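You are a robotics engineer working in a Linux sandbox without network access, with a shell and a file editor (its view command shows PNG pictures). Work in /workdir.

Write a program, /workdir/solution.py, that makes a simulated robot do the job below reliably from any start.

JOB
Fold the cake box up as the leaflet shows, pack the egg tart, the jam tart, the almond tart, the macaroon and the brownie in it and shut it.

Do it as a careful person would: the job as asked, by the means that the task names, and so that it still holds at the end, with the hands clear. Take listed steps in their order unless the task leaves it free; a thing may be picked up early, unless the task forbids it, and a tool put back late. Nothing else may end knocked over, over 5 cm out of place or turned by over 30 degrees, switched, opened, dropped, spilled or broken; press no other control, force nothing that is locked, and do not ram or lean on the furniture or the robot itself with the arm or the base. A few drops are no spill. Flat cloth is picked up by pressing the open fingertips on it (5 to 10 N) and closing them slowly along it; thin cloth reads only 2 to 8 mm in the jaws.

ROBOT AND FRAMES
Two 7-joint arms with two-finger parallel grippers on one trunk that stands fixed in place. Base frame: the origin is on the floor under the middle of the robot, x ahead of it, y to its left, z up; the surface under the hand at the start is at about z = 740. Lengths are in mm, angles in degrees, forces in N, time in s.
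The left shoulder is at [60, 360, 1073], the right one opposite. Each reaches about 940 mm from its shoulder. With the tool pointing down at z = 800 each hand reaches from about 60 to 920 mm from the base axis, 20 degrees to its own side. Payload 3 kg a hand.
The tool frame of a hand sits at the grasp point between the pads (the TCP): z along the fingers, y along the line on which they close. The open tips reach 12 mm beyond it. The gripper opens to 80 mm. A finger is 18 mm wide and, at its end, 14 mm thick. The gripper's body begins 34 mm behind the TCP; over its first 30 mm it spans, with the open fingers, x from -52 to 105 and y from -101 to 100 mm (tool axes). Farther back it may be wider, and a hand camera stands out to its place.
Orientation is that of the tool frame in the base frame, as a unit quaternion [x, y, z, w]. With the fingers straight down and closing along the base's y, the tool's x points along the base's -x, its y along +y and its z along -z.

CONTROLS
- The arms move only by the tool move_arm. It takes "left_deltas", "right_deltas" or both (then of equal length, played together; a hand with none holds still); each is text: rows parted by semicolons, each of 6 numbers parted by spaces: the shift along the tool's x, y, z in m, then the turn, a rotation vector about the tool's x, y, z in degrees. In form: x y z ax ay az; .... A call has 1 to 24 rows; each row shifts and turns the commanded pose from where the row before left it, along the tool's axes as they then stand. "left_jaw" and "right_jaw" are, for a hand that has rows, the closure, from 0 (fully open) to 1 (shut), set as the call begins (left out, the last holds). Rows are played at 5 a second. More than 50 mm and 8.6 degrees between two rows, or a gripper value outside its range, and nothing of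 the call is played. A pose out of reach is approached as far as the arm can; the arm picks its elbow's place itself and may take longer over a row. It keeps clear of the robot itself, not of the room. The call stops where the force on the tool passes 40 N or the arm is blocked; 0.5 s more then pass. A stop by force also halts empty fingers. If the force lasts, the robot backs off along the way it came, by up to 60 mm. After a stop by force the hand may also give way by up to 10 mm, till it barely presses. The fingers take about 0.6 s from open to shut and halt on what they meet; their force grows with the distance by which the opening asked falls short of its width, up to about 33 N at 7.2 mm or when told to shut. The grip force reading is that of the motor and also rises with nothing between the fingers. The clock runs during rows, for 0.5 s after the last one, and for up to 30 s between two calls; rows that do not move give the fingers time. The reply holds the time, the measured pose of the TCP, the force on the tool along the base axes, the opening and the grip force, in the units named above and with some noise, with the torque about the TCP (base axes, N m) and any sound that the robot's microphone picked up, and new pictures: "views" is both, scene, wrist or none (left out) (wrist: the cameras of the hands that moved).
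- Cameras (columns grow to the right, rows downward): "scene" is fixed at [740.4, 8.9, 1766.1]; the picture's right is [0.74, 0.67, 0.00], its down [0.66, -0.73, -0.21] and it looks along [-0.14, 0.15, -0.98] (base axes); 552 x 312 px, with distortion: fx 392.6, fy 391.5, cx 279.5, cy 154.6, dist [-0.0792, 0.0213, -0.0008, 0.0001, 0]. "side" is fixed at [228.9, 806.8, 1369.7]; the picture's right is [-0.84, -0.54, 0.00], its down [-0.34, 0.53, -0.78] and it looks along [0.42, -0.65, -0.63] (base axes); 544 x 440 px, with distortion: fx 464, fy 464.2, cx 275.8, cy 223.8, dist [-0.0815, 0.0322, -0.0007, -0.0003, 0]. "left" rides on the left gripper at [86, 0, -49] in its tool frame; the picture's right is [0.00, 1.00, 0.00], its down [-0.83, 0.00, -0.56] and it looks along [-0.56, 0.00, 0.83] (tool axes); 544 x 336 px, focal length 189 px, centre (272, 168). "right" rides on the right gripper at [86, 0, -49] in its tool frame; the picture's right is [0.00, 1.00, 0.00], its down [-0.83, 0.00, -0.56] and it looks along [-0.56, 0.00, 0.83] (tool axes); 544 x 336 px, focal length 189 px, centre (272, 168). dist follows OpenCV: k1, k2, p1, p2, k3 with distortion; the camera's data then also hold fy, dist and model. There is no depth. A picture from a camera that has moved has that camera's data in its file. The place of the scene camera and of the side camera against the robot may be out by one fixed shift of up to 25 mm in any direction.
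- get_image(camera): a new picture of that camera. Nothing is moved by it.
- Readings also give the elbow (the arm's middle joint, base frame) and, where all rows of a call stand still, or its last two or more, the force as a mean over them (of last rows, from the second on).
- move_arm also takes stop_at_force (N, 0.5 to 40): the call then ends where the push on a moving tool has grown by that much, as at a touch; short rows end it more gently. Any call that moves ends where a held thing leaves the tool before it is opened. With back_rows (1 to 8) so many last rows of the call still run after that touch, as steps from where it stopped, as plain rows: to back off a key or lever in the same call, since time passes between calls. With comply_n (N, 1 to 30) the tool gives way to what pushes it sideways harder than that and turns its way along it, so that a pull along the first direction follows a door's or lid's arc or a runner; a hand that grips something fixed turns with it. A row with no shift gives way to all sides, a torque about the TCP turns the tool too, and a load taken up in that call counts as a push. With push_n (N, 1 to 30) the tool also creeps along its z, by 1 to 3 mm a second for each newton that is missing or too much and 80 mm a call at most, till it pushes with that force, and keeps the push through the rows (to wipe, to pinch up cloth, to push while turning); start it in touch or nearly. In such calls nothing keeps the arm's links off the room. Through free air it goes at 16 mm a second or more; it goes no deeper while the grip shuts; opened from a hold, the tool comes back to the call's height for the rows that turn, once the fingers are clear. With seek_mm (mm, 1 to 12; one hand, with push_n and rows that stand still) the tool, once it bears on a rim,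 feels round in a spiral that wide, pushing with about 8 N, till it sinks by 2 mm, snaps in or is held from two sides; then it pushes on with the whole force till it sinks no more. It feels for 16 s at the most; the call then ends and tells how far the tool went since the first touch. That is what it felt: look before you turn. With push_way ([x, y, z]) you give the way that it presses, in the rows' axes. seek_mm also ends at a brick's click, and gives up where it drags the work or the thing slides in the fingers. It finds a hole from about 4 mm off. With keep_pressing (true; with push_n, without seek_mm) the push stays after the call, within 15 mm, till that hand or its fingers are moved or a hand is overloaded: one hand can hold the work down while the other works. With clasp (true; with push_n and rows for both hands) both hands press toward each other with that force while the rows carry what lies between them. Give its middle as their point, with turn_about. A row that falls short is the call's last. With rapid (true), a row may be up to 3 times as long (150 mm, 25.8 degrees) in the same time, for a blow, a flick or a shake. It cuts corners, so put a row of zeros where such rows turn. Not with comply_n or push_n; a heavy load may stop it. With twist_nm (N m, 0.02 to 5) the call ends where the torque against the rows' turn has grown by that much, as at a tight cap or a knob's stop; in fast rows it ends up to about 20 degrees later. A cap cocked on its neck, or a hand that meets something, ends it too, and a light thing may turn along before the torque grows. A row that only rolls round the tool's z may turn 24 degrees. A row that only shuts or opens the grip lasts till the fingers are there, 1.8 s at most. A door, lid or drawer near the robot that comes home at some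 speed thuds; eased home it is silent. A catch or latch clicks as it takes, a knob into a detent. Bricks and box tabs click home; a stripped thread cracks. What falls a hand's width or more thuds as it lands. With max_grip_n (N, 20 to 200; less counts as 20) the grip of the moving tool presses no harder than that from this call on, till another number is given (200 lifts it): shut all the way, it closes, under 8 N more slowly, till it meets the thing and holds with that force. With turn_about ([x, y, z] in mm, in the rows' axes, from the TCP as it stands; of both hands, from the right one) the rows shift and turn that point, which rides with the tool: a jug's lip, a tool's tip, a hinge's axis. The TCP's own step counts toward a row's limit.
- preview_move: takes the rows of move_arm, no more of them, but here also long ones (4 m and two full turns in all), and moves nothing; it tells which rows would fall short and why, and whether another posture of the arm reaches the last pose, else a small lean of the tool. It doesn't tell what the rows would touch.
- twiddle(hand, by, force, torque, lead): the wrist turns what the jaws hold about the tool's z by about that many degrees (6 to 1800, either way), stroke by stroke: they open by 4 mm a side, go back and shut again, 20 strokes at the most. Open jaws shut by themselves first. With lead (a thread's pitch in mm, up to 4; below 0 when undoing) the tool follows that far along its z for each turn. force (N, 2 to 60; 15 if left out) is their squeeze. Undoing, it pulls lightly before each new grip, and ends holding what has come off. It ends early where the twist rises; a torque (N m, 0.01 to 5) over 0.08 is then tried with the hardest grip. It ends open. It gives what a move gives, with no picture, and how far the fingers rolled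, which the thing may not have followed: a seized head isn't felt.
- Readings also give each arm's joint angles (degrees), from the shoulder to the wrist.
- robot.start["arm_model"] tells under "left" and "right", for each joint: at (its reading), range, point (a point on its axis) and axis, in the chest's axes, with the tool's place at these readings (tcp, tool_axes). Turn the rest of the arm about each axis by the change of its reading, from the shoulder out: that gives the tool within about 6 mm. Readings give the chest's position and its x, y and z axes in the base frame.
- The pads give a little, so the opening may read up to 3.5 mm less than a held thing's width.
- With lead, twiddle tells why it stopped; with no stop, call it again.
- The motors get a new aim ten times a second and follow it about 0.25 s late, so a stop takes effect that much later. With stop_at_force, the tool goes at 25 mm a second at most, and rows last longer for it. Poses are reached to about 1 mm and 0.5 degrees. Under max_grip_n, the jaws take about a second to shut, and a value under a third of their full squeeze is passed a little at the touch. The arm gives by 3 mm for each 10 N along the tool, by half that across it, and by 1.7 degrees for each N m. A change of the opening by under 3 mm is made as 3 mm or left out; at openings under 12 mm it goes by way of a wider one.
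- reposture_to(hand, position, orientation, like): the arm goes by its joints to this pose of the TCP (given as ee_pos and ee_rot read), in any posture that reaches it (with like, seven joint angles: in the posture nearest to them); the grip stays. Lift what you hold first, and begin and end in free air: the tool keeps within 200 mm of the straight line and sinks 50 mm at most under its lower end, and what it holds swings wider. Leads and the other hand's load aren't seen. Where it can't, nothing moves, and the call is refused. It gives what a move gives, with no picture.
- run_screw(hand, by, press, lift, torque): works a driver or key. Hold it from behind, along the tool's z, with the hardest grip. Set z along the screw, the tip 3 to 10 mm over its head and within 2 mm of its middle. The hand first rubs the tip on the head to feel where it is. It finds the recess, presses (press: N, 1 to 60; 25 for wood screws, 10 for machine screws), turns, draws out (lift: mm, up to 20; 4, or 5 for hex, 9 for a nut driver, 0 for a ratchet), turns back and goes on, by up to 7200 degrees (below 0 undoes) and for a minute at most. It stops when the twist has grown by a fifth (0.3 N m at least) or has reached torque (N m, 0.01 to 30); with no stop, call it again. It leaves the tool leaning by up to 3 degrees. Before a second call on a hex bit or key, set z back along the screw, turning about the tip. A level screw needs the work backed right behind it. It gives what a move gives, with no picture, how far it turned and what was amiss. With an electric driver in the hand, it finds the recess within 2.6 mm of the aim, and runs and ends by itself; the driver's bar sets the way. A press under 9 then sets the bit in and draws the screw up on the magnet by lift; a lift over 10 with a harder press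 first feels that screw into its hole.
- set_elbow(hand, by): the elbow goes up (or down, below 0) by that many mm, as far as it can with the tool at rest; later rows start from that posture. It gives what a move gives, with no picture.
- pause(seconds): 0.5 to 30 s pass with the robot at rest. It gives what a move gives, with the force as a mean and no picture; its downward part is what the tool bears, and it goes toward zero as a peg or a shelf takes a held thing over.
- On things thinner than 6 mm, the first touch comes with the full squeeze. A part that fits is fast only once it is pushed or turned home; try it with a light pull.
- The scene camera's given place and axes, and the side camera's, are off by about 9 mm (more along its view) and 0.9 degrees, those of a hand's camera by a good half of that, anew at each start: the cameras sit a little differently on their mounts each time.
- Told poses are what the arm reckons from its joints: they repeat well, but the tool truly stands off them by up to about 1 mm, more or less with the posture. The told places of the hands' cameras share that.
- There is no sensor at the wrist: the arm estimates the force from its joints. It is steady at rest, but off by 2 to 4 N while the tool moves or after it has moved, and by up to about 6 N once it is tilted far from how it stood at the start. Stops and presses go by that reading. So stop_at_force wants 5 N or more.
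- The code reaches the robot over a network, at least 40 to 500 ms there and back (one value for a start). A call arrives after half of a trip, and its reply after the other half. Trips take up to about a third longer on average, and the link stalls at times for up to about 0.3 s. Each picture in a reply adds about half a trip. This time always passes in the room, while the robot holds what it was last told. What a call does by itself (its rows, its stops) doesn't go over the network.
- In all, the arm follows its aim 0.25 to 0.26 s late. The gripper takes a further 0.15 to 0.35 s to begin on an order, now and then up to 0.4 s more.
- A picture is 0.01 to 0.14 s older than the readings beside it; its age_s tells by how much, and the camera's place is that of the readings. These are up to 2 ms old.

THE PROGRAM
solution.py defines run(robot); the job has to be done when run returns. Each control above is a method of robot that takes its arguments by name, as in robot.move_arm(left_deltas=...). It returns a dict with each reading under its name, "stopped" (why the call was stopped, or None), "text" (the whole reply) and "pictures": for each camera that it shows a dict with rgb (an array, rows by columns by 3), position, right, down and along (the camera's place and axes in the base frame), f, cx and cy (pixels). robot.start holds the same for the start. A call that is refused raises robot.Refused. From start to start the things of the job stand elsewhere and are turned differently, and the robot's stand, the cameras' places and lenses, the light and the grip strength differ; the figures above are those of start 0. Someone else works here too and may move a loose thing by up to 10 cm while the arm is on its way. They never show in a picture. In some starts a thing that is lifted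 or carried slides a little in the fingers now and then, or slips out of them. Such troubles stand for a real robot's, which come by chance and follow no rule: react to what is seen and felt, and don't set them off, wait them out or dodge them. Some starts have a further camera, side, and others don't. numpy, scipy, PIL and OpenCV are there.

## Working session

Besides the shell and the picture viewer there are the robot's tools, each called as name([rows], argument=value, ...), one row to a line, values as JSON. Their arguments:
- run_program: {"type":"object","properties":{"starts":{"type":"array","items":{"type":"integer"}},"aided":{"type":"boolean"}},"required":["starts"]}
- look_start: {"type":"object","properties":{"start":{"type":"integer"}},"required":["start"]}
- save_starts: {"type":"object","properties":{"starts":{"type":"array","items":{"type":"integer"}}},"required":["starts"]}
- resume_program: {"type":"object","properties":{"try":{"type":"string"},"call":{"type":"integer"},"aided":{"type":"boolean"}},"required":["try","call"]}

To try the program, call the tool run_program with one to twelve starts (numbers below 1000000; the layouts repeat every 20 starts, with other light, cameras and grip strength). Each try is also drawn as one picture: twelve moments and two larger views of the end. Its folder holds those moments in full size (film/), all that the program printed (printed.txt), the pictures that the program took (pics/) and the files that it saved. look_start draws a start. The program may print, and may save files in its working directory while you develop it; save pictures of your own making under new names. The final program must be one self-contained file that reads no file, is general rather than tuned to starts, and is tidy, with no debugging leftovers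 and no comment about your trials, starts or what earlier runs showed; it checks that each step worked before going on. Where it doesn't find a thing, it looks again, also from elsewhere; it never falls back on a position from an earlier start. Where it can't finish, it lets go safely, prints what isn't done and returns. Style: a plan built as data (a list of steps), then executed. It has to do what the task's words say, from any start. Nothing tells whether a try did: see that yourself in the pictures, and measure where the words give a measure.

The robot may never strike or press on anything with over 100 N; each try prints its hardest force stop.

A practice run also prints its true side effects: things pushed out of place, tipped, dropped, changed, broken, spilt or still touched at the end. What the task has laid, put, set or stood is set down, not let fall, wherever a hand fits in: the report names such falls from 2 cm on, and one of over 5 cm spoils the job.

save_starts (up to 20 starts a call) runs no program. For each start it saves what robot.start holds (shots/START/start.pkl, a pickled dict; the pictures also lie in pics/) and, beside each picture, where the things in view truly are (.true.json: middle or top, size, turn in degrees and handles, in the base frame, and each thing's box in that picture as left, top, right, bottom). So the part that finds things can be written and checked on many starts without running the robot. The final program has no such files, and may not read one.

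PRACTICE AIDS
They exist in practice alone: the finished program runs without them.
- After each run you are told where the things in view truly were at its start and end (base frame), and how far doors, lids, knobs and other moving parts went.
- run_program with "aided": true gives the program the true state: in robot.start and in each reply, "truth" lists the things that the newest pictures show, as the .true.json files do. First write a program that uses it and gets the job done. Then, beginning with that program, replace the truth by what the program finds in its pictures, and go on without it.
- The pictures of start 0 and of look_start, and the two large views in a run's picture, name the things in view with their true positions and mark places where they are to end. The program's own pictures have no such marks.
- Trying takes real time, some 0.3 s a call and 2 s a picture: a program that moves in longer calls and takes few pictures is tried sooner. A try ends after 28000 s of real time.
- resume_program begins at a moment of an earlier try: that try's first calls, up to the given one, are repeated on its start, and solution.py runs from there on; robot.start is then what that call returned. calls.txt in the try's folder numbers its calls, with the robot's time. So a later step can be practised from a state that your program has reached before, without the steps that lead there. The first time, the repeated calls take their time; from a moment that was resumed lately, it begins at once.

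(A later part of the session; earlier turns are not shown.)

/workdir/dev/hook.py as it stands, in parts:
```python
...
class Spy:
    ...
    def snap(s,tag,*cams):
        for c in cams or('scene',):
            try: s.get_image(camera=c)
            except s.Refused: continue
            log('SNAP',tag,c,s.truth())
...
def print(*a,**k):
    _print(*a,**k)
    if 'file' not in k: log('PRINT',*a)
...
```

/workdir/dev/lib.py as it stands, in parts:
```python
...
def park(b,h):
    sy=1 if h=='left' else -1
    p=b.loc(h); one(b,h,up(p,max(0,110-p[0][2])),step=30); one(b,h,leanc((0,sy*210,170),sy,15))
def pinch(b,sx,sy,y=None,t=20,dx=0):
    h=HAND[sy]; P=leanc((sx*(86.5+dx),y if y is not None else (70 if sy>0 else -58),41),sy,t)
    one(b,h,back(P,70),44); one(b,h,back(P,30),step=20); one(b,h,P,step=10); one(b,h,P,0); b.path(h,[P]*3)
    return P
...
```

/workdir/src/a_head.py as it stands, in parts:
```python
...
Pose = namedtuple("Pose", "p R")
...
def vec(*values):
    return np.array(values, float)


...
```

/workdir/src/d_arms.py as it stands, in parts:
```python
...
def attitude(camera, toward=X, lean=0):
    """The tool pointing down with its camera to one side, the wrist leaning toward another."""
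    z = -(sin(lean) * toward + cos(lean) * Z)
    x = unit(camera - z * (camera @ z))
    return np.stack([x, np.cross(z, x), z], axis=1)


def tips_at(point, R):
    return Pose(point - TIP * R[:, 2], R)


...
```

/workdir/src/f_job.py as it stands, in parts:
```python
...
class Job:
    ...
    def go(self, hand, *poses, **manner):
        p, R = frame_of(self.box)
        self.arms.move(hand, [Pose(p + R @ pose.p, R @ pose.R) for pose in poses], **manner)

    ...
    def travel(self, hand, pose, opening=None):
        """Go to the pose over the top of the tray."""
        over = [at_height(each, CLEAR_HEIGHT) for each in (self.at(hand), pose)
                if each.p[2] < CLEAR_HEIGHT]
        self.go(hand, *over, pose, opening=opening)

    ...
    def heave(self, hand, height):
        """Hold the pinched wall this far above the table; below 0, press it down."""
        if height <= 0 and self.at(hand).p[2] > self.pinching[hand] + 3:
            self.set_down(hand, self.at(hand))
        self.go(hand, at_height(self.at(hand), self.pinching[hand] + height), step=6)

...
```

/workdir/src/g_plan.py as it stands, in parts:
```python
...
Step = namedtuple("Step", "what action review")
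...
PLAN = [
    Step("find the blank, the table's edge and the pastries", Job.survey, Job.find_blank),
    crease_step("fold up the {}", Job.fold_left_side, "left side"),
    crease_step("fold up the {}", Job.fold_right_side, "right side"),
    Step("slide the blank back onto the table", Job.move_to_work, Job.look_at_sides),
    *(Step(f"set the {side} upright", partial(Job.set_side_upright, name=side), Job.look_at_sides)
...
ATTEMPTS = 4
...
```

```bash
cd /workdir && awk '/^STEP 1 /,/^STEP 2 /' runs/061_start4/log.txt | sed 's/travel:[0-9]*<//; s/  */ /g; s/\[ /[/g' | cut -c1-200 | head -32; echo; awk '/^STEP 2 /,/^STEP 3 /' runs/061_start1/log.txt | sed 's/travel:[0-9]*<//; s/  */ /g; s/\[ /[/g' | cut -c1-200 | sed -n 12,24p; echo; grep -h "drag_to_edge" runs/06[01]_start*/log.txt | grep -v "pic\|picture" | grep " n[456] \| n[0-9]* p" | awk '{print}' | grep -o "drag_to_edge:[0-9]*.*F\[[^]]*\]" | sed 's/<.* n/ n/; s/  */ /g' | awk -F'[][]' '{split($4,f," "); if (f[3]>4) print}' | head -50
```

```text
STEP 1 call 17 t40 fold up the left side
 18 t43 l drag_to_edge:1016<fold_left_side:1027 n9 p[-0.9 62.5 24.8] F[1.8 3.1 1.4] o0/21 q[37 45 -20 104 25 35 -65] 
 19 t45 l drag_to_edge:1017<fold_left_side:1027 n5 p[0.2 63. 15.4] F[-2.3 3.6 13.6] o0/21 q[36 46 -19 104 25 34 -65] 
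 20 t49 l drag_to_edge:1018<fold_left_side:1027 n20 p[-138. 166.7 15.4] F[6.9 0.2 12.4] o0/21 q[40 28 -16 140 30 14 -70] 
 21 t51 l drag_to_edge:1019<fold_left_side:1027 n3 p[-142.4 168.5 29.3] F[0.4 1.5 -0.6] o0/21 q[42 25 -18 142 28 16 -68] 
 22 t55 l picture:840<look:853 n16 p[-47.2 58.9 164.4] F[1.6 3.6 0. ] o0/20 q[59 -1 -36 148 -1 32 48] 
 23 t55 pic left picture:841<look:853<drag_to_edge:1021
LOOK est [539.9, 153.4] 25.7 agree 0.93 cpu 0.1
 tru [540.0, 154.0, 742.0] 25.0 tilt0 
 24 t59 l drag_to_edge:1016<fold_left_side:1027 n16 p[0.8 65. 24.8] F[0.8 3.1 0.6] o0/20 q[38 27 -15 139 25 17 -65] 
 25 t61 l drag_to_edge:1017<fold_left_side:1027 n5 p[0.2 63.7 15.7] F[1.7 1.9 0.8] o0/0 q[37 28 -14 138 26 16 -65] STOP stopped in row 5 (left hand): the force on the tool passed its limit at 40 N (th
PRINT Could not fold up the left side: the left arm stopped: stopped in row 5 (left hand): the force on the tool passed its limit at 40 N (the readings are from after the stop); the commanded pose is 
 26 t62 r park:773<let_go:820 n5 p[-0.1 -234.3 188.7] F[0.7 1.3 -0.7] o80/0 q[9 29 17 102 9 51 -97] 
 27 t63 l release:834<let_go:820 n1 p[0.2 63.8 15.6] F[-0.2 0.9 -0.1] o0/0 q[37 28 -14 138 26 16 -65] 
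 28 t65 l release:835<let_go:820 n6 p[0.5 64.2 85.6] F[-0.2 4.9 -1.1] o0/0 q[43 17 -22 141 16 24 -58] 
 29 t67 l park:773<let_go:820 n7 p[-0.1 235.3 189.7] F[0. -0.1 1.7] o0/0 q[30 -21 -38 163 4 28 -74] 
 30 t71 l picture:840<look:853 n14 p[-45.2 0.3 164.6] F[1.2 2.9 0.7] o0/0 q[36 6 -8 138 1 35 52] 
 31 t71 pic left picture:841<look:853<look_at:872
 32 t73 l picture:840<look:853 n3 p[55.5 -0.4 165.3] F[1.1 3.7 0.2] o0/0 q[29 16 -10 125 5 40 41] 
 33 t73 pic left picture:841<look:853<look_at:872
LOOK est [540.4, 153.0] 25.8 agree 0.91 cpu 0.4
 tru [540.0, 154.0, 742.0] 25.0 tilt0 
 34 t77 l drag_to_edge:1016<fold_left_side:1027 n16 p[0.1 65.2 24.6] F[0.3 4.5 1.4] o0/0 q[18 26 0 140 0 15 -46] 
 35 t79 l drag_to_edge:1017<fold_left_side:1027 n5 p[0.5 64.8 15.3] F[-3.2 5.6 16.1] o0/0 q[18 27 0 139 0 14 -46] 
 36 t80 l drag_to_edge:1018<fold_left_side:1027 n2 p[-3.8 65.1 15.5] F[7.5 1.3 12.4] o0/0 q[19 27 0 140 0 13 -46] 
 37 t81 l drag_to_edge:1019<fold_left_side:1027 n3 p[-7. 66.8 30.1] F[1.8 2.7 1.2] o0/0 q[19 24 0 141 0 15 -46] 
 38 t85 l picture:840<look:853 n16 p[-44.8 59.8 164. ] F[1.3 1.1 1.3] o0/0 q[26 -1 -3 148 0 33 49] 
 39 t85 pic left picture:841<look:853<drag_to_edge:1021
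LOOK est [535.1, 152.1] 25.7 agree 0.93 cpu 0.1
 tru [535.0, 153.0, 742.0] 25.0 tilt0 
 40 t89 l park:773<fold_left_side:1032 n14 p[-0.1 234.9 189.6] F[-2.5 -0.4 1.1] o0/0 q[29 -21 -36 164 4 29 -74] 
 41 t92 r fold_left_side:1033 n10 p[-103.6 -59.6 33.3] F[-1.5 1. -0.9] o80/0 q[56 35 -13 128 -28 -2 -41] 

 66 t121 l fold_right_side:1059 n15 p[114.3 54.2 110.3] F[-1.6 -1. -0.9] o80/0 q[-14 35 22 103 -9 72 -78] 
 67 t123 r fold_right_side:1060 n6 p[-97.2 -21.4 30.6] F[-0.8 -0.8 2.3] o3/34 q[61 44 -3 112 -17 0 -16] 
 68 t124 l fold_right_side:1061 n5 p[114. 54.6 40.9] F[-0.9 -0.1 -1.7] o80/0 q[-13 42 20 102 -12 66 -77] 
 69 t126 l fold_right_side:1062 n5 p[89.1 54.8 40.4] F[-0.3 -1.6 -1.5] o80/0 q[-14 39 20 109 -11 63 -76] 
 70 t128 r fold_right_side:1063 n3 p[-93. -21.5 36.2] F[-2. 0. -1.] o3/34 q[48 44 10 110 -16 6 -22] 
 71 t129 r unpinch:811<fold_right_side:1064 n1 p[-93.1 -21.7 34.9] F[-1.3 -0.4 -0.3] o40/0 q[48 44 10 110 -16 6 -22] 
 72 t131 r unpinch:812<fold_right_side:1064 n3 p[-101.2 -40.4 91.1] F[-1.3 -0.7 -0.7] o40/0 q[45 35 13 118 -15 8 -23] 
 73 t133 r park:773<fold_right_side:1065 n8 p[-0.1 -235.7 191.5] F[-0.7 0.4 -0.1] o40/0 q[6 14 34 129 8 30 -60] 
 74 t135 l lift_hooked:972<fold_right_side:1066 n6 p[86.9 54.8 24. ] F[-0.6 -0.1 -2.6] o80/1 q[-14 33 18 124 -17 36 -72] 
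 75 t138 l lift_hooked:974<fold_right_side:1066 n10 p[84.4 55.2 15. ] F[-0.1 0. 0.6] o80/1 q[-12 32 15 129 -21 23 -68] STOP stopped in row 10 (left hand): the force on the tool passed its limit at 40 
PRINT Could not fold up the right side: the left arm stopped: stopped in row 10 (left hand): the force on the tool passed its limit at 40 N (the readings are from after the stop); the commanded pose i
 76 t138 l release:834<let_go:820 n1 p[84.4 55.2 14.9] F[0.5 -0. 0.1] o80/0 q[-12 32 15 129 -21 24 -68] 
 77 t140 l release:835<let_go:820 n6 p[87. 55.3 83.8] F[-0.1 0.6 -2.7] o80/0 q[-16 23 20 132 -16 30 -72] 

drag_to_edge:976 n5 p[ 0.3 64.4 15.2] F[-1.5 -0.4 9.2]
drag_to_edge:977 n15 p[-123.7 69.5 15.2] F[4.7 0.7 7.6]
drag_to_edge:976 n5 p[ 1.1 63.8 15.1] F[-1.6 0.5 10.2]
drag_to_edge:977 n16 p[-138.5 69.2 15.2] F[3.8 0.1 8.1]
drag_to_edge:976 n5 p[-0.2 65.7 15.1] F[-4.2 2.1 11.3]
drag_to_edge:977 n20 p[-174.6 105.8 15.1] F[ 6.2 -1.7 10.9]
drag_to_edge:976 n5 p[-1.2 64.6 15. ] F[-3.6 2.7 14.4]
drag_to_edge:977 n2 p[-4.3 65.6 15. ] F[ 3. -1.1 11.2]
drag_to_edge:976 n5 p[ 1. 64.5 15.3] F[-3.9 1.1 13.3]
drag_to_edge:977 n10 p[-82.6 82.4 15.2] F[ 4.5 0.6 12. ]
drag_to_edge:976 n5 p[ 0. 64.8 14.9] F[-2.7 3.9 13.4]
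drag_to_edge:977 n16 p[-135.4 114.1 15. ] F[ 6.8 -0.2 9.1]
drag_to_edge:976 n5 p[-0.5 65.3 15. ] F[-3.6 2.7 14.8]
drag_to_edge:977 n2 p[-4.4 65. 15.1] F[ 3.8 -0.7 6.2]
drag_to_edge:976 n5 p[ 0.2 63.7 15.3] F[-5.3 -1.3 11.6]
drag_to_edge:977 n14 p[-114.1 76.8 15.4] F[ 3.6 -0.9 9.7]
drag_to_edge:1017 n5 p[ 1.8 65.3 15.3] F[-2.3 -1.4 9.6]
drag_to_edge:1018 n15 p[-123. 70.8 15.1] F[4.3 2.1 6.7]
drag_to_edge:1017 n5 p[ 0.6 65.5 15.1] F[-4.2 1.1 9.6]
drag_to_edge:1018 n16 p[-139.2 70.6 15.2] F[ 4.3 -0.1 8.5]
drag_to_edge:1017 n5 p[ 0.6 65.4 15.1] F[-4.1 1.2 10.9]
drag_to_edge:1018 n2 p[-2.2 65.2 15.2] F[ 1.9 0.4 10.9]
drag_to_edge:1017 n5 p[-0.3 64.6 15.2] F[-3.4 2.9 9.5]
drag_to_edge:1018 n20 p[-176.1 104.7 15. ] F[ 4.2 -1.9 10.5]
drag_to_edge:1017 n5 p[ 0.3 64.9 15. ] F[-3. 3.1 12.9]
drag_to_edge:1018 n2 p[-3.9 65.5 15.2] F[4.2 1. 8.7]
drag_to_edge:1017 n5 p[ 1.2 65.1 15.1] F[-3.4 3.1 10.4]
drag_to_edge:1018 n8 p[-56.9 63.8 15. ] F[ 4.6 -2.3 9. ]
drag_to_edge:1017 n5 p[ 0.8 64.4 15.2] F[-3.1 2.1 12.4]
drag_to_edge:1018 n19 p[-157.4 117.5 15.2] F[4.5 0.9 9.7]
drag_to_edge:1017 n5 p[ 0.6 64.9 15.4] F[-4.1 1.1 13.4]
drag_to_edge:1018 n10 p[-82.1 82.2 15.4] F[ 4.5 1.8 11.3]
drag_to_edge:1017 n5 p[ 0.5 64.4 14.9] F[-2.9 1.6 10.4]
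drag_to_edge:1018 n17 p[-135.6 114.4 15. ] F[ 6.5 0.5 11.7]
drag_to_edge:1017 n5 p[ 0.2 63. 15.4] F[-2.3 3.6 13.6]
drag_to_edge:1018 n20 p[-138. 166.7 15.4] F[ 6.9 0.2 12.4]
drag_to_edge:1017 n5 p[ 0.5 64.8 15.3] F[-3.2 5.6 16.1]
drag_to_edge:1018 n2 p[-3.8 65.1 15.5] F[ 7.5 1.3 12.4]
drag_to_edge:1017 n5 p[ 0.1 64.6 15.4] F[-5.1 -1.4 11.6]
drag_to_edge:1018 n14 p[-115.1 76.9 15.5] F[ 2.1 -1. 8.2]
```

```bash
cd /workdir && for s in 2 5 1; do echo "== $s"; awk '/^STEP 10 /,/^STEP 11 /' runs/061_start$s/log.txt | sed 's/travel:[0-9]*<//; s/  */ /g; s/\[ /[/g' | cut -c1-175 | head -$([ $s = 2 ] && echo 48 || echo 22); done
```

```text
== 2
STEP 10 call 222 t441 fold up the front wall
 223 t446 l pinch:784<raise_front:1128 n15 p[-86.5 51.5 83.8] F[0.3 0.7 1.3] o54/0 q[-71 14 71 161 24 16 -115] 
 224 t448 l pinch:785<raise_front:1128 n4 p[-85.6 36.2 41.7] F[0.7 0.5 1.5] o54/0 q[-51 23 51 159 17 7 -110] 
 225 t450 l pinch:787<raise_front:1128 n4 p[-85.9 36.1 41.6] F[0.9 0.1 1.2] o3/24 q[-51 23 51 159 17 7 -110] 
 226 t453 l heave:793<raise_front:1133 n10 p[-86.8 35.9 97. ] F[0.7 1. -0.4] o3/24 q[-78 12 81 161 27 18 -114] 
 227 t458 r raise_front:1134 n24 p[-55.6 -224.6 126.2] F[1.5 -2.1 0.5] o0/19 q[-4 28 50 132 79 11 32] 
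 228 t460 r raise_front:1134 n5 p[-62.7 -222.8 65.4] F[2.7 -0.8 -0.5] o0/19 q[-3 39 48 126 98 9 25] 
 229 t462 r raise_front:1135 n7 p[-60.8 -193.2 29.3] F[2.2 -11.5 -2. ] o0/18 q[4 47 44 118 104 7 18] 
 230 t465 l set_down:797<heave:792<raise_front:1136 n11 p[-85.7 35.9 42.2] F[-0.4 1.6 4.4] o3/24 q[-52 24 52 159 16 7 -110] 
 231 t466 l heave:793<raise_front:1136 n1 p[-85.9 36.2 41.2] F[-2.9 0.2 21.1] o3/25 q[-52 24 51 159 16 7 -110] 
 232 t471 r raise_front:1137 n18 p[-62.7 -111.2 91.9] F[0.4 -4.7 0.1] o0/19 q[8 47 50 112 97 4 31] 
 233 t475 r raise_front:1141 n20 p[-44.3 -60.4 66.2] F[0.2 -2.8 -0.5] o0/19 q[32 45 27 105 64 7 75] 
 234 t477 r raise_front:1141 n5 p[-40.2 -59.6 55.9] F[-0.4 -1.1 1.6] o0/19 q[36 46 22 104 60 8 80] 
 235 t479 r raise_front:1141 n5 p[-36.4 -62.7 44.4] F[-0.2 -1.7 -0.9] o0/19 q[38 47 20 103 58 9 83] 
 236 t482 r raise_front:1146 n9 p[-40.9 -96.6 102.1] F[1.4 -0.6 0.3] o0/19 q[15 43 42 111 74 5 58] 
 237 t484 r raise_front:1148 n6 p[-40.5 -167. 131.7] F[-0.2 -1.2 0.5] o0/18 q[5 32 45 123 79 11 54] 
 238 t489 r park:773<raise_front:1149 n24 p[-5. -346. 186.] F[-0.5 0.2 0.9] o0/19 q[-13 7 43 139 23 28 -60] 
 239 t490 r park:773<raise_front:1149 n3 p[-0.2 -368.1 193. ] F[0.6 -1.1 -0.3] o0/19 q[-15 5 43 139 19 32 -77] 
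 240 t492 l heave:793<slide:804<raise_front:1150 n2 p[-85.9 36.2 42.5] F[0.2 0.3 0.8] o3/25 q[-52 23 51 160 16 7 -109] 
 241 t495 l slide:807<raise_front:1150 n14 p[-86.6 35.6 42.7] F[0.1 1. 0.9] o3/24 q[-25 26 47 155 20 0 -92] 
 242 t497 l unpinch:811<raise_front:1151 n1 p[-86.8 35.3 42.7] F[0.5 0. 1.1] o40/0 q[-25 26 47 155 19 0 -92] 
 243 t498 l unpinch:812<raise_front:1151 n3 p[-86.9 56.4 99.1] F[0.5 0.8 0.5] o40/0 q[-48 14 70 158 28 11 -98] 
 244 t502 l picture:840<look:853 n15 p[-45.7 -0.1 165.6] F[1. 1.3 0.2] o40/0 q[-29 4 58 144 -7 34 34] 
 245 t502 pic left picture:841<look:853<look_at_front:1160
LOOK est [511.9, 131.8] 0.7 FW=50 IW=15 LB=89 LF=84 LS=81 RB=90 RF=81 RS=81 WT=53 agree 0.84 cpu 0.1
 tru [512.0, 132.0, 742.0] 1.0 tilt0 FW=1 IW=1 LB=89 LF=84 LS=81 RB=90 RF=81 RS=80
PRINT Could not fold up the front wall: the front wall is not up
 246 t506 l park:773<let_go:820 n13 p[0. 234.8 190.5] F[0. 0. 0.] o40/0 q[-37 -3 32 145 25 42 -113] 
 247 t509 l picture:840<look:853 n14 p[-44.7 0. 165.3] F[0.6 1.2 -0.1] o40/0 q[-30 5 58 143 -8 34 36] 
 248 t509 pic left picture:841<look:853<look_at_front:1160
LOOK est [511.1, 131.2] 0.5 FW=50 IW=15 LB=88 LF=84 LS=82 RB=89 RF=81 RS=80 WT=53 agree 0.83 cpu 0.1
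 tru [512.0, 132.0, 742.0] 1.0 tilt0 FW=1 IW=1 LB=89 LF=84 LS=81 RB=90 RF=81 RS=80
 249 t514 l pinch:784<raise_front:1128 n15 p[-86.1 50.8 83.2] F[0. 1.1 0.7] o54/0 q[-46 21 63 158 10 7 -85] 
 250 t515 l pinch:785<raise_front:1128 n4 p[-86.6 35.3 40.8] F[0.8 0.4 0.8] o54/0 q[-27 28 46 156 8 -1 -83] 
 251 t518 l pinch:787<raise_front:1128 n4 p[-86.9 35.4 41.1] F[0.7 1. 1. ] o3/24 q[-27 28 46 156 8 -1 -83] 
 252 t518 l heave:793<slide:804<raise_front:1130 n1 p[-86.9 35.4 41.8] F[1.2 0.5 1. ] o3/24 q[-28 27 46 156 8 -1 -83] 
 253 t522 l slide:807<raise_front:1130 n14 p[-86.2 34.3 41.1] F[0.8 -0.4 1. ] o3/24 q[-55 26 51 158 2 9 -102] 
 254 t525 l heave:793<raise_front:1133 n9 p[-86.1 34.1 95.3] F[0.4 -0.6 0.9] o3/24 q[-79 18 78 160 8 19 -104] 
 255 t530 r raise_front:1134 n24 p[-52.9 -239.2 123.9] F[0.2 -0.2 0.2] o0/19 q[-6 26 52 134 89 9 26] 
 256 t532 r raise_front:1134 n5 p[-62.4 -224. 62.7] F[0.3 -3.3 0. ] o0/18 q[0 38 46 126 113 10 15] 
 257 t534 r raise_front:1135 n7 p[-60.5 -192.8 27.4] F[0.7 -9.1 0.4] o0/19 q[8 45 40 118 117 9 11] 
 258 t537 l set_down:797<heave:792<raise_front:1136 n11 p[-85.2 33.8 40.7] F[1.8 1.3 2. ] o3/24 q[-56 26 51 158 1 9 -102] 
 259 t538 l heave:793<raise_front:1136 n1 p[-84.7 33.8 40.6] F[-1.6 -0.6 22.3] o3/24 q[-55 26 51 158 0 9 -102] 
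 260 t543 r raise_front:1137 n18 p[-62.5 -112.2 89.7] F[0.2 -3.6 1.4] o0/19 q[10 45 46 110 113 5 19] 
 261 t548 r raise_front:1141 n20 p[-43.6 -60. 67.4] F[-2.9 -3.9 3.2] o0/19 q[31 46 29 105 67 4 74] 
 262 t549 r raise_front:1141 n5 p[-39.1 -58.8 56.6] F[0.7 0.2 3.8] o0/19 q[36 46 23 104 63 6 80] 
 263 t551 r raise_front:1141 n5 p[-35.3 -61.9 44.7] F[0.9 1.7 2.9] o0/19 q[38 47 20 103 61 7 83] 
 264 t554 r raise_front:1146 n9 p[-40.1 -98.1 100.1] F[0.5 -1.5 -0.5] o0/19 q[12 46 48 111 79 -1 53] 
== 5
STEP 10 call 238 t430 fold up the front wall
 239 t434 l pinch:784<raise_front:1128 n15 p[-86.5 49.7 82.5] F[-0.9 -2.1 0.8] o54/0 q[-127 -27 121 141 57 51 -161] 
 240 t435 l pinch:785<raise_front:1128 n4 p[-86.7 34.7 40.1] F[-1.7 -1.1 1.9] o54/0 q[-130 -33 128 140 66 50 -166] 
 241 t438 l pinch:787<raise_front:1128 n4 p[-86.8 34.7 40.3] F[-2.1 -0.9 2. ] o3/31 q[-130 -33 128 140 66 50 -166] 
 242 t440 l heave:793<raise_front:1133 n10 p[-86.6 34.6 95.7] F[-1.6 -1.4 -0.8] o3/31 q[-121 -24 117 143 55 51 -158] 
 243 t446 r raise_front:1134 n24 p[-55. -225.4 124.6] F[-3.6 0. 0.3] o0/24 q[-3 50 65 131 49 -28 72] 
 244 t448 r raise_front:1134 n5 p[-61.5 -223.9 64.3] F[-3.7 0.4 1.1] o0/24 q[4 54 50 133 17 -33 118] 
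 245 t450 r raise_front:1135 n7 p[-62.3 -194.9 25.7] F[-3. -13. -2.8] o0/24 q[11 61 46 124 17 -33 117] 
 246 t452 l set_down:797<heave:792<raise_front:1136 n11 p[-86.6 35.1 41.5] F[0.1 2.5 2.6] o3/31 q[-130 -33 128 140 66 50 -166] 
 247 t453 l heave:793<raise_front:1136 n1 p[-86.5 35.3 40.3] F[-2.1 1.6 16.4] o3/31 q[-131 -33 128 140 66 50 -166] 
 248 t455 r raise_front:1137 n18 p[-61.6 -178.5 40.8] F[-6.1 -10.4 5. ] o0/24 q[9 63 48 123 14 -33 117] right hand out of reach, approached as far as the arm can: row 4 (row 4
PRINT Could not fold up the front wall: the right arm stopped: out of reach
 249 t455 r release:834<let_go:820 n1 p[-61.5 -178.4 40.8] F[-5.9 -10.2 5.3] o0/24 q[9 63 49 123 14 -33 117] 
 250 t457 r release:835<let_go:820 n6 p[-59. -227.8 88. ] F[-3.8 -0.8 0.9] o0/24 q[-1 54 54 135 14 -33 118] 
 251 t463 r park:773<let_go:820 n24 p[-8.7 -232.5 177.6] F[-2.4 0.8 2.3] o0/24 q[2 24 44 127 -21 19 16] 
 252 t465 r park:773<let_go:820 n4 p[1. -232.4 189.4] F[-0.8 -0.2 1.6] o0/24 q[-3 26 50 123 -26 29 -7] 
 253 t466 l heave:793<release:825<let_go:820 n1 p[-85.8 36.2 40.3] F[-0.2 2.1 13.1] o3/31 q[-130 -33 128 140 66 50 -166] 
 254 t468 l unpinch:811<release:826<let_go:820 n1 p[-86. 36.2 40.2] F[-0.4 -1.2 1.4] o40/0 q[-130 -33 128 140 66 50 -166] 
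 255 t469 l unpinch:812<release:826<let_go:820 n3 p[-86.5 54.2 91.5] F[-0.8 -0.3 -0.7] o40/0 q[-125 -26 118 141 56 53 -161] 
 256 t471 l park:773<let_go:820 n8 p[1. 233. 184.] F[-0.5 -2.5 2.5] o40/0 q[-148 -40 119 106 47 73 -158] 
 257 t474 l picture:840<look:853 n14 p[-44.9 -2.2 159.9] F[-0.1 -0.7 0.4] o40/0 q[-84 -47 91 143 62 57 -58] 
 258 t474 pic left picture:841<look:853<look_at_front:1160
== 1
STEP 10 call 247 t456 fold up the front wall
 248 t461 l pinch:784<raise_front:1128 n15 p[-86.2 50.4 83.2] F[-0.3 -0.3 -0.8] o54/0 q[-118 -21 121 147 64 44 -150] 
 249 t462 l pinch:785<raise_front:1128 n4 p[-85.5 34.8 40.5] F[-0.5 0.2 -2.1] o54/0 q[-123 -29 130 144 74 44 -156] 
 250 t464 l pinch:787<raise_front:1128 n4 p[-85.7 34.7 40.9] F[-1.1 -0. -2.3] o3/33 q[-123 -29 130 144 74 44 -156] 
 251 t467 l heave:793<raise_front:1133 n10 p[-86. 34.9 96. ] F[-0.6 -0.3 -2.1] o3/34 q[-113 -17 118 148 60 42 -145] 
 252 t472 r raise_front:1134 n24 p[-54.9 -225.1 124.7] F[-0.1 -0.7 0.2] o0/26 q[-10 38 61 128 77 -3 35] 
 253 t474 r raise_front:1134 n5 p[-62. -223.8 64.1] F[-1.5 -0.6 0.2] o0/26 q[-20 70 71 128 58 -25 50] 
 254 t476 r raise_front:1135 n7 p[-60.2 -194. 27.1] F[0.5 -16.1 -3.2] o0/26 q[-14 76 68 121 54 -26 50] 
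 255 t479 l set_down:797<heave:792<raise_front:1136 n11 p[-85.9 35.1 42.4] F[-0.2 2.5 2.5] o3/34 q[-123 -29 129 144 75 45 -156] 
 256 t480 l heave:793<raise_front:1136 n1 p[-85.6 35.4 40.7] F[-2.9 2.4 16.6] o3/34 q[-124 -29 130 144 75 44 -156] 
 257 t485 r raise_front:1137 n18 p[-62.1 -111.1 90.2] F[-1.8 -3.2 -1.2] o0/27 q[-4 69 69 112 60 -20 54] 
 258 t489 r raise_front:1141 n20 p[-44.5 -58.7 68.5] F[-3.6 -2.6 6.7] o0/26 q[35 48 24 99 59 5 86] 
 259 t491 r raise_front:1141 n5 p[-38.6 -57.4 58.5] F[-1.1 1. 6.3] o0/26 q[39 49 19 98 56 7 91] 
 260 t492 r raise_front:1141 n5 p[-35.2 -60.8 46.2] F[-0.1 3.2 3.8] o0/27 q[40 50 17 97 55 8 93] 
 261 t495 r raise_front:1146 n9 p[-40.3 -97. 100.1] F[-2.3 -0.5 0. ] o0/27 q[14 49 45 106 69 -2 65] 
 262 t497 r raise_front:1148 n6 p[-40.3 -167.2 130.3] F[-2.3 -0.5 -0.7] o0/26 q[-1 42 56 119 76 -3 57] 
 263 t502 r park:773<raise_front:1149 n24 p[-4. -342.6 184.5] F[0.2 -1.5 0.8] o0/26 q[-24 11 56 139 14 24 -44] 
 264 t504 r park:773<raise_front:1149 n3 p[0.3 -364.9 191.4] F[-0.2 -0.1 -0.7] o0/26 q[-29 8 59 140 12 27 -64] 
 265 t505 l heave:793<slide:804<raise_front:1150 n2 p[-85.7 34.1 42.1] F[-0.4 -1.6 -1.4] o3/34 q[-123 -29 130 144 74 44 -155] 
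 266 t508 l slide:807<raise_front:1150 n15 p[-85.9 34.6 41.9] F[-0.6 0.5 -1.3] o3/34 q[-114 -31 137 137 81 38 -134] 
 267 t510 l unpinch:811<raise_front:1151 n1 p[-86. 34.8 43. ] F[-0.4 0.4 -2.2] o40/0 q[-114 -31 137 137 80 38 -134] 
 268 t511 l unpinch:812<raise_front:1151 n3 p[-86.7 54.6 99. ] F[0.7 -1.8 -2.4] o40/0 q[-109 -20 129 142 67 37 -127] 
```

```bash
cd /workdir && ls runs/061_start2 runs/061_start2/film runs/061_start2/pics 2>/dev/null | head -30; for d in runs/06[01]_start*; do echo -n "$d "; awk '/^STEP 10 /,/^STEP 11 /' $d/log.txt | grep -m4 "raise_front" | tail -0; awk '/^STEP 10 /,/^STEP 11 /' $d/log.txt | grep " r raise_front" | sed -n 1,3p | grep -o "p\[.*q\[[^]]*\]" | sed 's/  */ /g; s/\[ /[/g' | sed -n 2,3p | tr '\n' '|'; echo; done
```

```text
runs/061_start2:
calls.txt
film.png
log.txt
printed.txt
solution.py
states.pkl
runs/060_start1 
runs/060_start11 
runs/060_start12 
runs/060_start2 
runs/060_start3 p[-60.2 -194.4 27.1] F[1.3 -7.3 -4.3] o0/21 q[12 38 28 122 106 19 24]|p[-62.2 -111.6 89.4] F[1.1 -0.3 -1.5] o0/21 q[16 36 32 116 103 17 33]|
runs/060_start5 p[-61.7 -111.4 89.9] F[-3.5 -2.3 0.8] o0/24 q[12 63 55 111 31 -28 100]|p[-45.5 -59. 67.9] F[-6.6 -0.4 6.3] o0/24 q[47 52 16 92 56 -1 105]|
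runs/061_start1 p[-62.1 -111.1 90.2] F[-1.8 -3.2 -1.2] o0/27 q[-4 69 69 112 60 -20 54]|p[-44.5 -58.7 68.5] F[-3.6 -2.6 6.7] o0/26 q[35 48 24 99 59 5 86]|
runs/061_start11 p[-62.5 -112.4 91. ] F[-0.6 -3.2 0. ] o0/18 q[12 66 58 102 44 -24 84]|p[-46.6 -59.7 70.3] F[-5.7 -2.5 7.9] o0/18 q[52 55 7 84 58 6 107]|
runs/061_start12 
runs/061_start19 p[-61.4 -112. 91.6] F[-2.9 -2.4 1.8] o0/24 q[-20 44 58 127 78 9 37]|p[-43.4 -59.3 67.7] F[-3.4 -1.4 4.8] o0/24 q[4 41 39 118 61 9 64]|
runs/061_start2 p[-62.7 -111.2 91.9] F[0.4 -4.7 0.1] o0/19 q[8 47 50 112 97 4 31]|p[-44.3 -60.4 66.2] F[0.2 -2.8 -0.5] o0/19 q[32 45 27 105 64 7 75]|
runs/061_start3 p[-63.1 -111.4 90.4] F[1. -0.6 -2.4] o0/21 q[3 43 46 115 99 8 30]|p[-45.2 -59. 68.4] F[-3.4 -0.8 2.5] o0/22 q[25 44 28 107 67 7 71]|
runs/061_start4 
runs/061_start5 p[-61.6 -178.5 40.8] F[-6.1 -10.4 5. ] o0/24 q[9 63 48 123 14 -33 117]|p[-61.8 -185.9 27. ] F[-3.9 -1.6 1.4] o0/24 q[8 65 52 121 24 -33 106]|
```

```bash
cd /workdir && cat kin.py | head -70; grep -n "joints allow" runs/061_start5/*.txt | head -3; python3 - <<'E'
import kin
print(kin.LO,kin.HI)
E
```

```text
import numpy as np
from scipy.spatial.transform import Rotation as Rot
from scipy.spatial import cKDTree
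from tools import load
AM=load(0)['arm_model']
DH=[(0,333,0),(0,0,-90),(0,316,90),(82.5,0,90),(-82.5,384,-90),(0,0,90),(88,0,90)]
def toq(h,r):
    r=np.array(r,float); s=-1 if h=='left' else 1
    return np.radians([s*r[0],r[1],s*r[2],-r[3],s*r[4],180-r[5],s*r[6]+45])
def frames(h,r):
    T=np.eye(4); T[:3,3]=[60,360 if h=='left' else -360,740]; out=[]
    for (a,d,al),q in zip(DH,toq(h,r)):
        ca,sa,c,s=np.cos(np.radians(al)),np.sin(np.radians(al)),np.cos(q),np.sin(q)
        T=T@np.array([[c,-s,0,a],[s*ca,c*ca,-sa,-d*sa],[s*sa,c*sa,ca,d*ca],[0,0,0,1]]); out.append(T)
    c,s=np.cos(np.radians(135)),np.sin(np.radians(135))
    out.append(T@np.array([[c,-s,0,0],[s,c,0,0],[0,0,1,207],[0,0,0,1]])); return out
LO,HI=np.array(AM['left']['range']).T
def ik(h,r,p,R,it=12):
    r=np.array(r,float); s=-1 if h=='left' else 1; sg=np.array([s,1,s,-1,s,-1,s])
    for _it in range(it):
        F=frames(h,r); T=F[-1]
        e=np.r_[(p-T[:3,3])/300,Rot.from_matrix(R@T[:3,:3].T).as_rotvec()]
        if np.abs(e).max()<3e-4: break
        J=np.array([np.r_[np.cross(f[:3,2],T[:3,3]-f[:3,3])/300,f[:3,2]]*g for f,g in zip(F,sg)]).T
        free=np.ones(7)
        for _ in range(3):
            Jf=J*free; d=np.degrees(Jf.T@np.linalg.solve(Jf@Jf.T+1e-3*np.eye(6),e))
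            bad=((r+d<LO)|(r+d>HI))&(free>0)
            if not bad.any(): break
            free[bad]=0
        if _it==0:
            N=np.eye(7)-np.linalg.pinv(J)@J; u=(2*r-LO-HI)/(HI-LO); d=d+np.clip(N@(-40*u**7-np.array([0,0,.08,0,0,0,0])*r),-3,3)
        r=np.clip(r+d*min(1,10/max(np.abs(d).max(),1e-9)),LO,HI)
    T=frames(h,r)[-1]
    return r,np.linalg.norm(p-T[:3,3]),np.degrees(Rot.from_matrix(R@T[:3,:3].T).magnitude())
def boxpts(lo,hi,st=9):
    g=[np.linspace(a,b,max(2,int(np.ceil((b-a)/st))+1)) for a,b in zip(lo,hi)]
    P=np.stack(np.meshgrid(*g),-1).reshape(-1,3); m=((P==np.array(lo,float))|(P==np.array(hi,float))).any(1); return P[m]
def cyl(a,b,r0,r1=None,st=12,cap=True):
    a,b=np.array(a,float),np.array(b,float); r1=r1 or r0; L=np.linalg.norm(b-a); z=(b-a)/L
    x=np.cross(z,[.3,.5,.81]); x/=np.linalg.norm(x); y=np.cross(z,x); P=[]
    def ring(c,r): t=np.linspace(0,2*np.pi,max(4,int(6.28*r/st)),endpoint=False); P.append(c+r*(np.outer(np.cos(t),x)+np.outer(np.sin(t),y)))
    for u in np.linspace(0,1,int(L/st)+2): ring(a+(b-a)*u,r0+(r1-r0)*u)
    for c,r in ((a,r0),(b,r1)):
        for q in np.arange(1,r,st): ring(c,q)
    return np.vstack(P)
PARTS={'l2':(1,cyl((0,0,-60),(0,0,130),60)),'l3':(2,np.vstack([cyl((0,0,-316),(0,0,-60),60),cyl((82,-55,0),(82,110,0),58)])),
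 'l4':(3,np.vstack([cyl((0,0,-55),(0,0,110),58),cyl((-82,30,0),(-82,124,0),56)])),
 'l5':(4,np.vstack([cyl((0,0,-264),(0,0,-200),56),cyl((0,10,-200),(0,85,-60),52,38),cyl((0,40,0),(0,125,0),50)])),
 'l6':(5,np.vstack([cyl((0,0,-44),(0,0,56),48),cyl((88,-51,0),(88,82,0),45),cyl((0,10,0),(88,20,0),48)])),
 'l7':(7,np.vstack([cyl((0,0,-155),(0,0,-100),45),boxpts((-30,0,-148),(30,88,-105))])),
 'hand':(7,np.vstack([boxpts((-21,-102,-60),(21,102,-34)),boxpts((-32,-102,-100),(32,102,-60))])),
 'cam':(7,np.vstack([boxpts((68,-16,-66),(105,16,-32)),cyl((30,0,-100),(86,0,-49),9)]))}
def cloud(h,r,op=0):
    F=frames(h,r); C={n:P@F[k][:3,:3].T+F[k][:3,3] for n,(k,P) in PARTS.items()}
    f=np.vstack([boxpts((-9,op/2,-6),(9,op/2+14,12.2),5),boxpts((-10.5,op/2+4,-34),(10.5,op/2+26,-18),7)]); f=np.vstack([f,f*[1,-1,1]])
    C['fing']=f@F[7][:3,:3].T+F[7][:3,3]; return C
def clearance(A,B):
    na=sum([[n]*len(p) for n,p in A.items()],[]); nb=sum([[n]*len(p) for n,p in B.items()],[])
    d,j=cKDTree(np.vstack(list(B.values()))).query(np.vstack(list(A.values())),distance_upper_bound=120); i=d.argmin()
    return (round(d[i]),na[i],nb[j[i]]) if np.isfinite(d[i]) else (120,'','')
def floor(A):
    n=min((k for k in A if k!='fing'),key=lambda k:A[k][:,2].min()); return round(A[n][:,2].min()-740),n
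def reach(h,p,R,r=None,n=15):
    from scipy.spatial.transform import Slerp
    r=np.array(AM[h]['at'] if r is None else r,float); T=frames(h,r)[-1]; sl=Slerp([0,1],Rot.from_matrix([T[:3,:3],R]))
    for k in range(1,n+1): r,e,a=ik(h,r,T[:3,3]+(np.array(p)-T[:3,3])*k/n,sl(k/n).as_matrix())
    return r,e,a
if __name__=='__main__':
    np.set_printoptions(precision=1,suppress=True)
[-164.  -99. -164.    6. -164.  -33. -209.] [164.  99. 164. 174. 164. 179. 119.]
```

```bash
cd /workdir && time python3 mock2.py 5 1 2>&1 | cut -c1-260
```

```text
layout 5 edge 441 pmax 12.0 437 calls 871 s
layout 1 edge 441 pmax -26.0 437 calls 873 s
    fold up the front wall | r raise_front:1141 clear(20,l5,l6)
real	0m11.085s
user	0m10.743s
sys	0m0.064s
```

```bash
cd /workdir && cp -r src src_061 && cat > dev/wfront.py <<'E'
WATCH=('raise_front',); WATCHCAM=('right','side','scene'); LAST=10
def _stop(job):
    job.park("right"); job.pinch("left",-1,35); spy=job.arms.robot
    for lift in (55,70):
        job.heave("left",lift); spy.snap(f'lift{lift}','scene','side')
        job.travel("right",Pose(vec(-62,-290,130),attitude(Y,-Y,45)),opening=0); spy.snap('far','right')
        for y in (-215,-200,-192,-186,-180):
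            job.go("right",tips_at(vec(-62,y,19),attitude(Y,-Y,45)),step=15 if y==-215 else 4); spy.snap(f'y{y}','right','side')
        job.go("right",tips_at(vec(-62,-230,40),attitude(Y,-Y,45)),step=15)
    job.heave("left",0)
WATCH=()
PLAN[10]=Step("front experiment",_stop,Job.let_go); ATTEMPTS=1
E
./build from=061_start2:10 exp=wfront
```

```text
resume 061_start2 call 222
```

resume_program(try="061_start2", call=222, aided=true)

```text
start 2: the program ran to its end; ended at 496 s after 48 calls; force stops 0; side effects: tart box left side is still touched; picture: runs/062_start2/film.png
truly, at the start (base frame, mm): cake box middle [520.0, 210.0, 741.0], turned -7.0 degrees; egg tart middle [499.0, -38.0, 761.0], turned -91.0 degrees; cake box inside top [520.0, 211.0, 743.0], turned -7.0 degrees; jam tart middle [497.0, -122.0, 761.0], turned -87.0 degrees; almond tart middle [584.0, -39.0, 761.0], turned -83.0 degrees; macaroon middle [582.0, -123.0, 762.0], turned -79.0 degrees; brownie middle [668.0, -82.0, 761.0], turned -75.0 degrees; cake box right side middle [630.0, 196.0, 741.0], turned to 0.0 degrees (shut 90.0, open 0.0); cake box back wall middle [535.0, 325.0, 741.0], turned to -0.0 degrees (shut 90.0, open 0.0); cake box right back ear middle [644.0, 310.0, 741.0], turned to 0.0 degrees (shut 90.0, open 0.0); blue saucer middle [670.0, -300.0, 758.0], turned -90.0 degrees; cake box front wall middle [505.0, 95.0, 741.0], turned to -0.0 degrees (shut 90.0, open 0.0); cake box left side middle [410.0, 224.0, 741.0], turned to 0.0 degrees (shut 90.0, open 0.0); cake box right front ear middle [614.0, 79.0, 741.0], turned to -0.0 degrees (shut 90.0, open 0.0); cake box left back ear middle [425.0, 338.0, 741.0], turned to 0.0 degrees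 (shut 90.0, open 0.0); cake box wall top middle [502.0, 68.0, 741.0], turned to -0.0 degrees (shut 90.0, open 0.0)
truly, at the end (base frame, mm): cake box middle [510.0, 265.0, 742.0], turned -1.0 degrees; egg tart middle [499.0, -38.0, 761.0], turned -91.0 degrees; cake box inside top [511.0, 266.0, 743.0], turned -1.0 degrees; jam tart middle [497.0, -122.0, 761.0], turned -87.0 degrees; almond tart middle [584.0, -39.0, 761.0], turned -83.0 degrees; macaroon middle [582.0, -123.0, 762.0], turned -79.0 degrees; brownie middle [668.0, -82.0, 761.0], turned -75.0 degrees; cake box left side middle [424.0, 266.0, 766.0], turned to 89.5 degrees (shut 90.0, open 0.0); cake box left back ear middle [452.0, 354.0, 766.0], turned to 89.4 degrees (shut 90.0, open 0.0); cake box inner wall middle [507.0, 95.0, 743.0], turned to 0.3 degrees (shut 90.0, open 0.0); cake box wall top middle [508.0, 122.0, 743.0], turned to 0.5 degrees (shut 90.0, open 0.0); cake box back wall middle [513.0, 380.0, 742.0], turned to -0.1 degrees (shut 90.0, open 0.0); cake box left front ear middle [451.0, 174.0, 766.0], turned to 83.6 degrees (shut 90.0, open 0.0); cake box front wall middle [508.0, 149.0, 742.0], turned to 1.0 degrees (shut 90.0, open 0.0); cake box right back ear middle [576.0, 351.0, 770.0], turned to 90.5 degrees (shut 90.0, open 0.0); cake box right side middle [601.0, 263.0, 765.0], turned to 79.9 degrees (shut 90.0, open 0.0)
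truly, parts that move: cake box right side turns from 90 (shut) to 0 (open) degrees: 0 at the start, 0 to 143.1 on the way, 79.9 at the end; cake box back wall turns from 90 (shut) to 0 (open) degrees: -0 at the start, -0.2 to 0.1 on the way, -0.1 at the end; cake box right back ear turns from 90 (shut) to 0 (open) degrees: 0 at the start, -11.1 to 172 on the way, 90.5 at the end; cake box front wall turns from 90 (shut) to 0 (open) degrees: -0 at the start, -0 to 2.1 on the way, 1 at the end; cake box left side turns from 90 (shut) to 0 (open) degrees: 0 at the start, 0 to 142.9 on the way, 89.5 at the end; cake box right front ear turns from 90 (shut) to 0 (open) degrees: -0 at the start, -11 to 156.9 on the way, 80.9 at the end; cake box left back ear turns from 90 (shut) to 0 (open) degrees: 0 at the start, -10.5 to 169.9 on the way, 89.4 at the end; cake box wall top turns from 90 (shut) to 0 (open) degrees: -0 at the start, -0 to 0.5 on the way, 0.5 at the end
done, calls 270
```

```bash
cd /workdir && ./lg 062_start2 10 170; ls runs/062_start2/pics | head -60
```

```text
STEP 10 call 222 t0 front experiment
 223 t446 l pinch:784<_stop:1588 n15 p[-86.5 51.2 83.7] F[0.7 0.4 1.5] o54/0 
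 224 t447 l pinch:785<_stop:1588 n4 p[-86.2 35.5 41.6] F[0.7 0.6 2. ] o54/0 
 225 t450 l pinch:787<_stop:1588 n4 p[-86.2 35.7 41.8] F[0.1 0.8 3.2] o3/24 
 226 t453 l heave:793<_stop:1590 n10 p[-86.5 36.4 97. ] F[1.2 0.5 0. ] o3/24 
SNAP lift55 scene [507.0, 265.0, 774.0] -1.0 tilt15 LB=89 LF=84 LS=74 RB=90 RS=80
SNAP lift55 side [507.0, 265.0, 774.0] -1.0 tilt15 LB=89 LF=84 LS=74 RB=90 RS=80
 229 t459 r _stop:1591 n24 p[-55.9 -283.3 139. ] F[0.9 -1.2 1.6] o0/19 
 230 t460 r _stop:1591 n3 p[-62.5 -289.4 132.4] F[2.8 -0.7 -0.1] o0/19 
right [507.0, 265.0, 774.0] -1.0 tilt15 LB=89 LF=84 LS=74 RB=90 RS=80
 232 t463 r _stop:1593 n9 p[-62.4 -222.4 29.7] F[0.8 -2.1 -0.5] o0/19 
SNAP y-215 right [507.0, 265.0, 774.0] -1.0 tilt15 LB=89 LF=84 LS=74 RB=90 RF=81
SNAP y-215 side [507.0, 265.0, 774.0] -1.0 tilt15 LB=89 LF=84 LS=74 RB=90 RF=81
 235 t466 r _stop:1593 n4 p[-62.4 -207.8 30. ] F[1.6 -1. 0. ] o0/19 
SNAP y-200 right [507.0, 265.0, 774.0] -1.0 tilt15 LB=89 LF=84 LS=74 RB=90 RF=81
SNAP y-200 side [507.0, 265.0, 774.0] -1.0 tilt15 LB=89 LF=84 LS=74 RB=90 RF=81
 238 t467 r _stop:1593 n2 p[-63.1 -199.7 29.7] F[1.3 -1.4 -0.2] o0/18 
SNAP y-192 right [507.0, 265.0, 774.0] -1.0 tilt15 LB=89 LF=84 LS=74 RB=90 RF=81
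SNAP y-192 side [507.0, 265.0, 774.0] -1.0 tilt15 LB=89 LF=84 LS=74 RB=90 RF=81
 241 t469 r _stop:1593 n2 p[-62.7 -193.7 29.8] F[1.1 -1.6 -0.1] o0/19 
SNAP y-186 right [507.0, 265.0, 774.0] -1.0 tilt15 LB=89 LF=84 LS=74 RB=90 RF=81
SNAP y-186 side [507.0, 265.0, 774.0] -1.0 tilt15 LB=89 LF=84 LS=74 RB=90 RF=81
 244 t471 r _stop:1593 n2 p[-62.4 -189.4 29.6] F[1. -4.1 0.1] o0/19 
SNAP y-180 right [507.0, 266.0, 774.0] -1.0 tilt15 FW=2 LB=89 LF=84 LS=74 RB=90 RF=81
SNAP y-180 side [507.0, 266.0, 774.0] -1.0 tilt15 FW=2 LB=89 LF=84 LS=74 RB=90 RF=81
 247 t474 r _stop:1594 n4 p[-62.7 -238.1 51.3] F[0.6 -2.2 -0.3] o0/19 
 248 t475 l heave:793<_stop:1590 n3 p[-86.5 35.7 111.6] F[1.2 0.3 0.7] o3/24 
SNAP lift70 scene [505.0, 265.0, 782.0] -1.0 tilt20 FW=1 LB=89 LF=84 LS=70 RB=90 RF=81
SNAP lift70 side [505.0, 265.0, 782.0] -1.0 tilt20 FW=1 LB=89 LF=84 LS=70 RB=90
 251 t478 r _stop:1591 n4 p[-62.8 -289.8 132.2] F[1.1 -1.9 -0.3] o0/19 
right [505.0, 264.0, 782.0] -1.0 tilt20 FW=1 LB=89 LF=84 LS=70 RB=90 RS=80
 253 t480 r _stop:1593 n9 p[-62.9 -222.7 29.7] F[3. -1.7 0. ] o0/19 
SNAP y-215 right [505.0, 265.0, 783.0] -1.0 tilt20 FW=1 LB=89 LF=84 LS=70 RB=90 RF=81
SNAP y-215 side [505.0, 265.0, 783.0] -1.0 tilt20 FW=1 LB=89 LF=84 LS=70 RB=90 RF=81
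 256 t483 r _stop:1593 n4 p[-62.8 -207. 30.3] F[2.4 -1.7 0.3] o0/19 
SNAP y-200 right [505.0, 265.0, 783.0] -1.0 tilt20 FW=1 LB=89 LF=84 LS=70 RB=90 RF=81 RS=80
SNAP y-200 side [505.0, 265.0, 783.0] -1.0 tilt20 FW=1 LB=89 LF=84 LS=70 RB=90 RF=81 RS=80
 259 t485 r _stop:1593 n2 p[-62.3 -199.1 30.3] F[1.2 -0.9 0.8] o0/19 
SNAP y-192 right [505.0, 265.0, 783.0] -1.0 tilt20 FW=1 LB=89 LF=84 LS=70 RB=90 RF=81 RS=80
SNAP y-192 side [505.0, 265.0, 783.0] -1.0 tilt20 FW=1 LB=89 LF=84 LS=70 RB=90 RF=81 RS=80
 262 t487 r _stop:1593 n2 p[-62.6 -193.6 30.6] F[1.1 -1.2 1.2] o0/19 
SNAP y-186 right [505.0, 265.0, 782.0] -1.0 tilt20 FW=1 LB=89 LF=84 LS=70 RB=90 RF=81 RS=80
SNAP y-186 side [505.0, 265.0, 782.0] -1.0 tilt20 FW=1 LB=89 LF=84 LS=70 RB=90 RF=81 RS=80
 265 t489 r _stop:1593 n2 p[-62.4 -187.4 30.1] F[1.7 -1.1 0.4] o0/19 
SNAP y-180 right [505.0, 265.0, 782.0] -1.0 tilt20 FW=1 LB=89 LF=84 LS=70 RB=90 RF=81 RS=80
SNAP y-180 side [505.0, 265.0, 782.0] -1.0 tilt20 FW=1 LB=89 LF=84 LS=70 RB=90 RF=81 RS=80
 268 t491 r _stop:1594 n4 p[-62.7 -237. 51.3] F[-0.5 -0.5 -0.6] o0/19 
 269 t495 l set_down:797<heave:792<_stop:1595 n14 p[-86.2 36.1 41.8] F[0.6 0.3 0.7] o3/24 
 270 t496 l heave:793<_stop:1595 n1 p[-86.2 36.1 41.9] F[0.6 0.4 0.7] o3/24 
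PRINT done, calls 270
264_left.json
264_left.png
270_scene.json
270_scene.png
271_side.json
271_side.png
274_right.json
274_right.png
276_right.json
276_right.png
277_side.json
277_side.png
279_right.json
279_right.png
280_side.json
280_side.png
282_right.json
282_right.png
283_side.json
283_side.png
285_right.json
285_right.png
286_side.json
286_side.png
288_right.json
288_right.png
289_side.json
289_side.png
292_scene.json
292_scene.png
293_side.json
293_side.png
295_right.json
295_right.png
297_right.json
297_right.png
298_side.json
298_side.png
300_right.json
300_right.png
301_side.json
301_side.png
303_right.json
303_right.png
304_side.json
304_side.png
306_right.json
306_right.png
307_side.json
307_side.png
309_right.json
309_right.png
310_side.json
310_side.png
```

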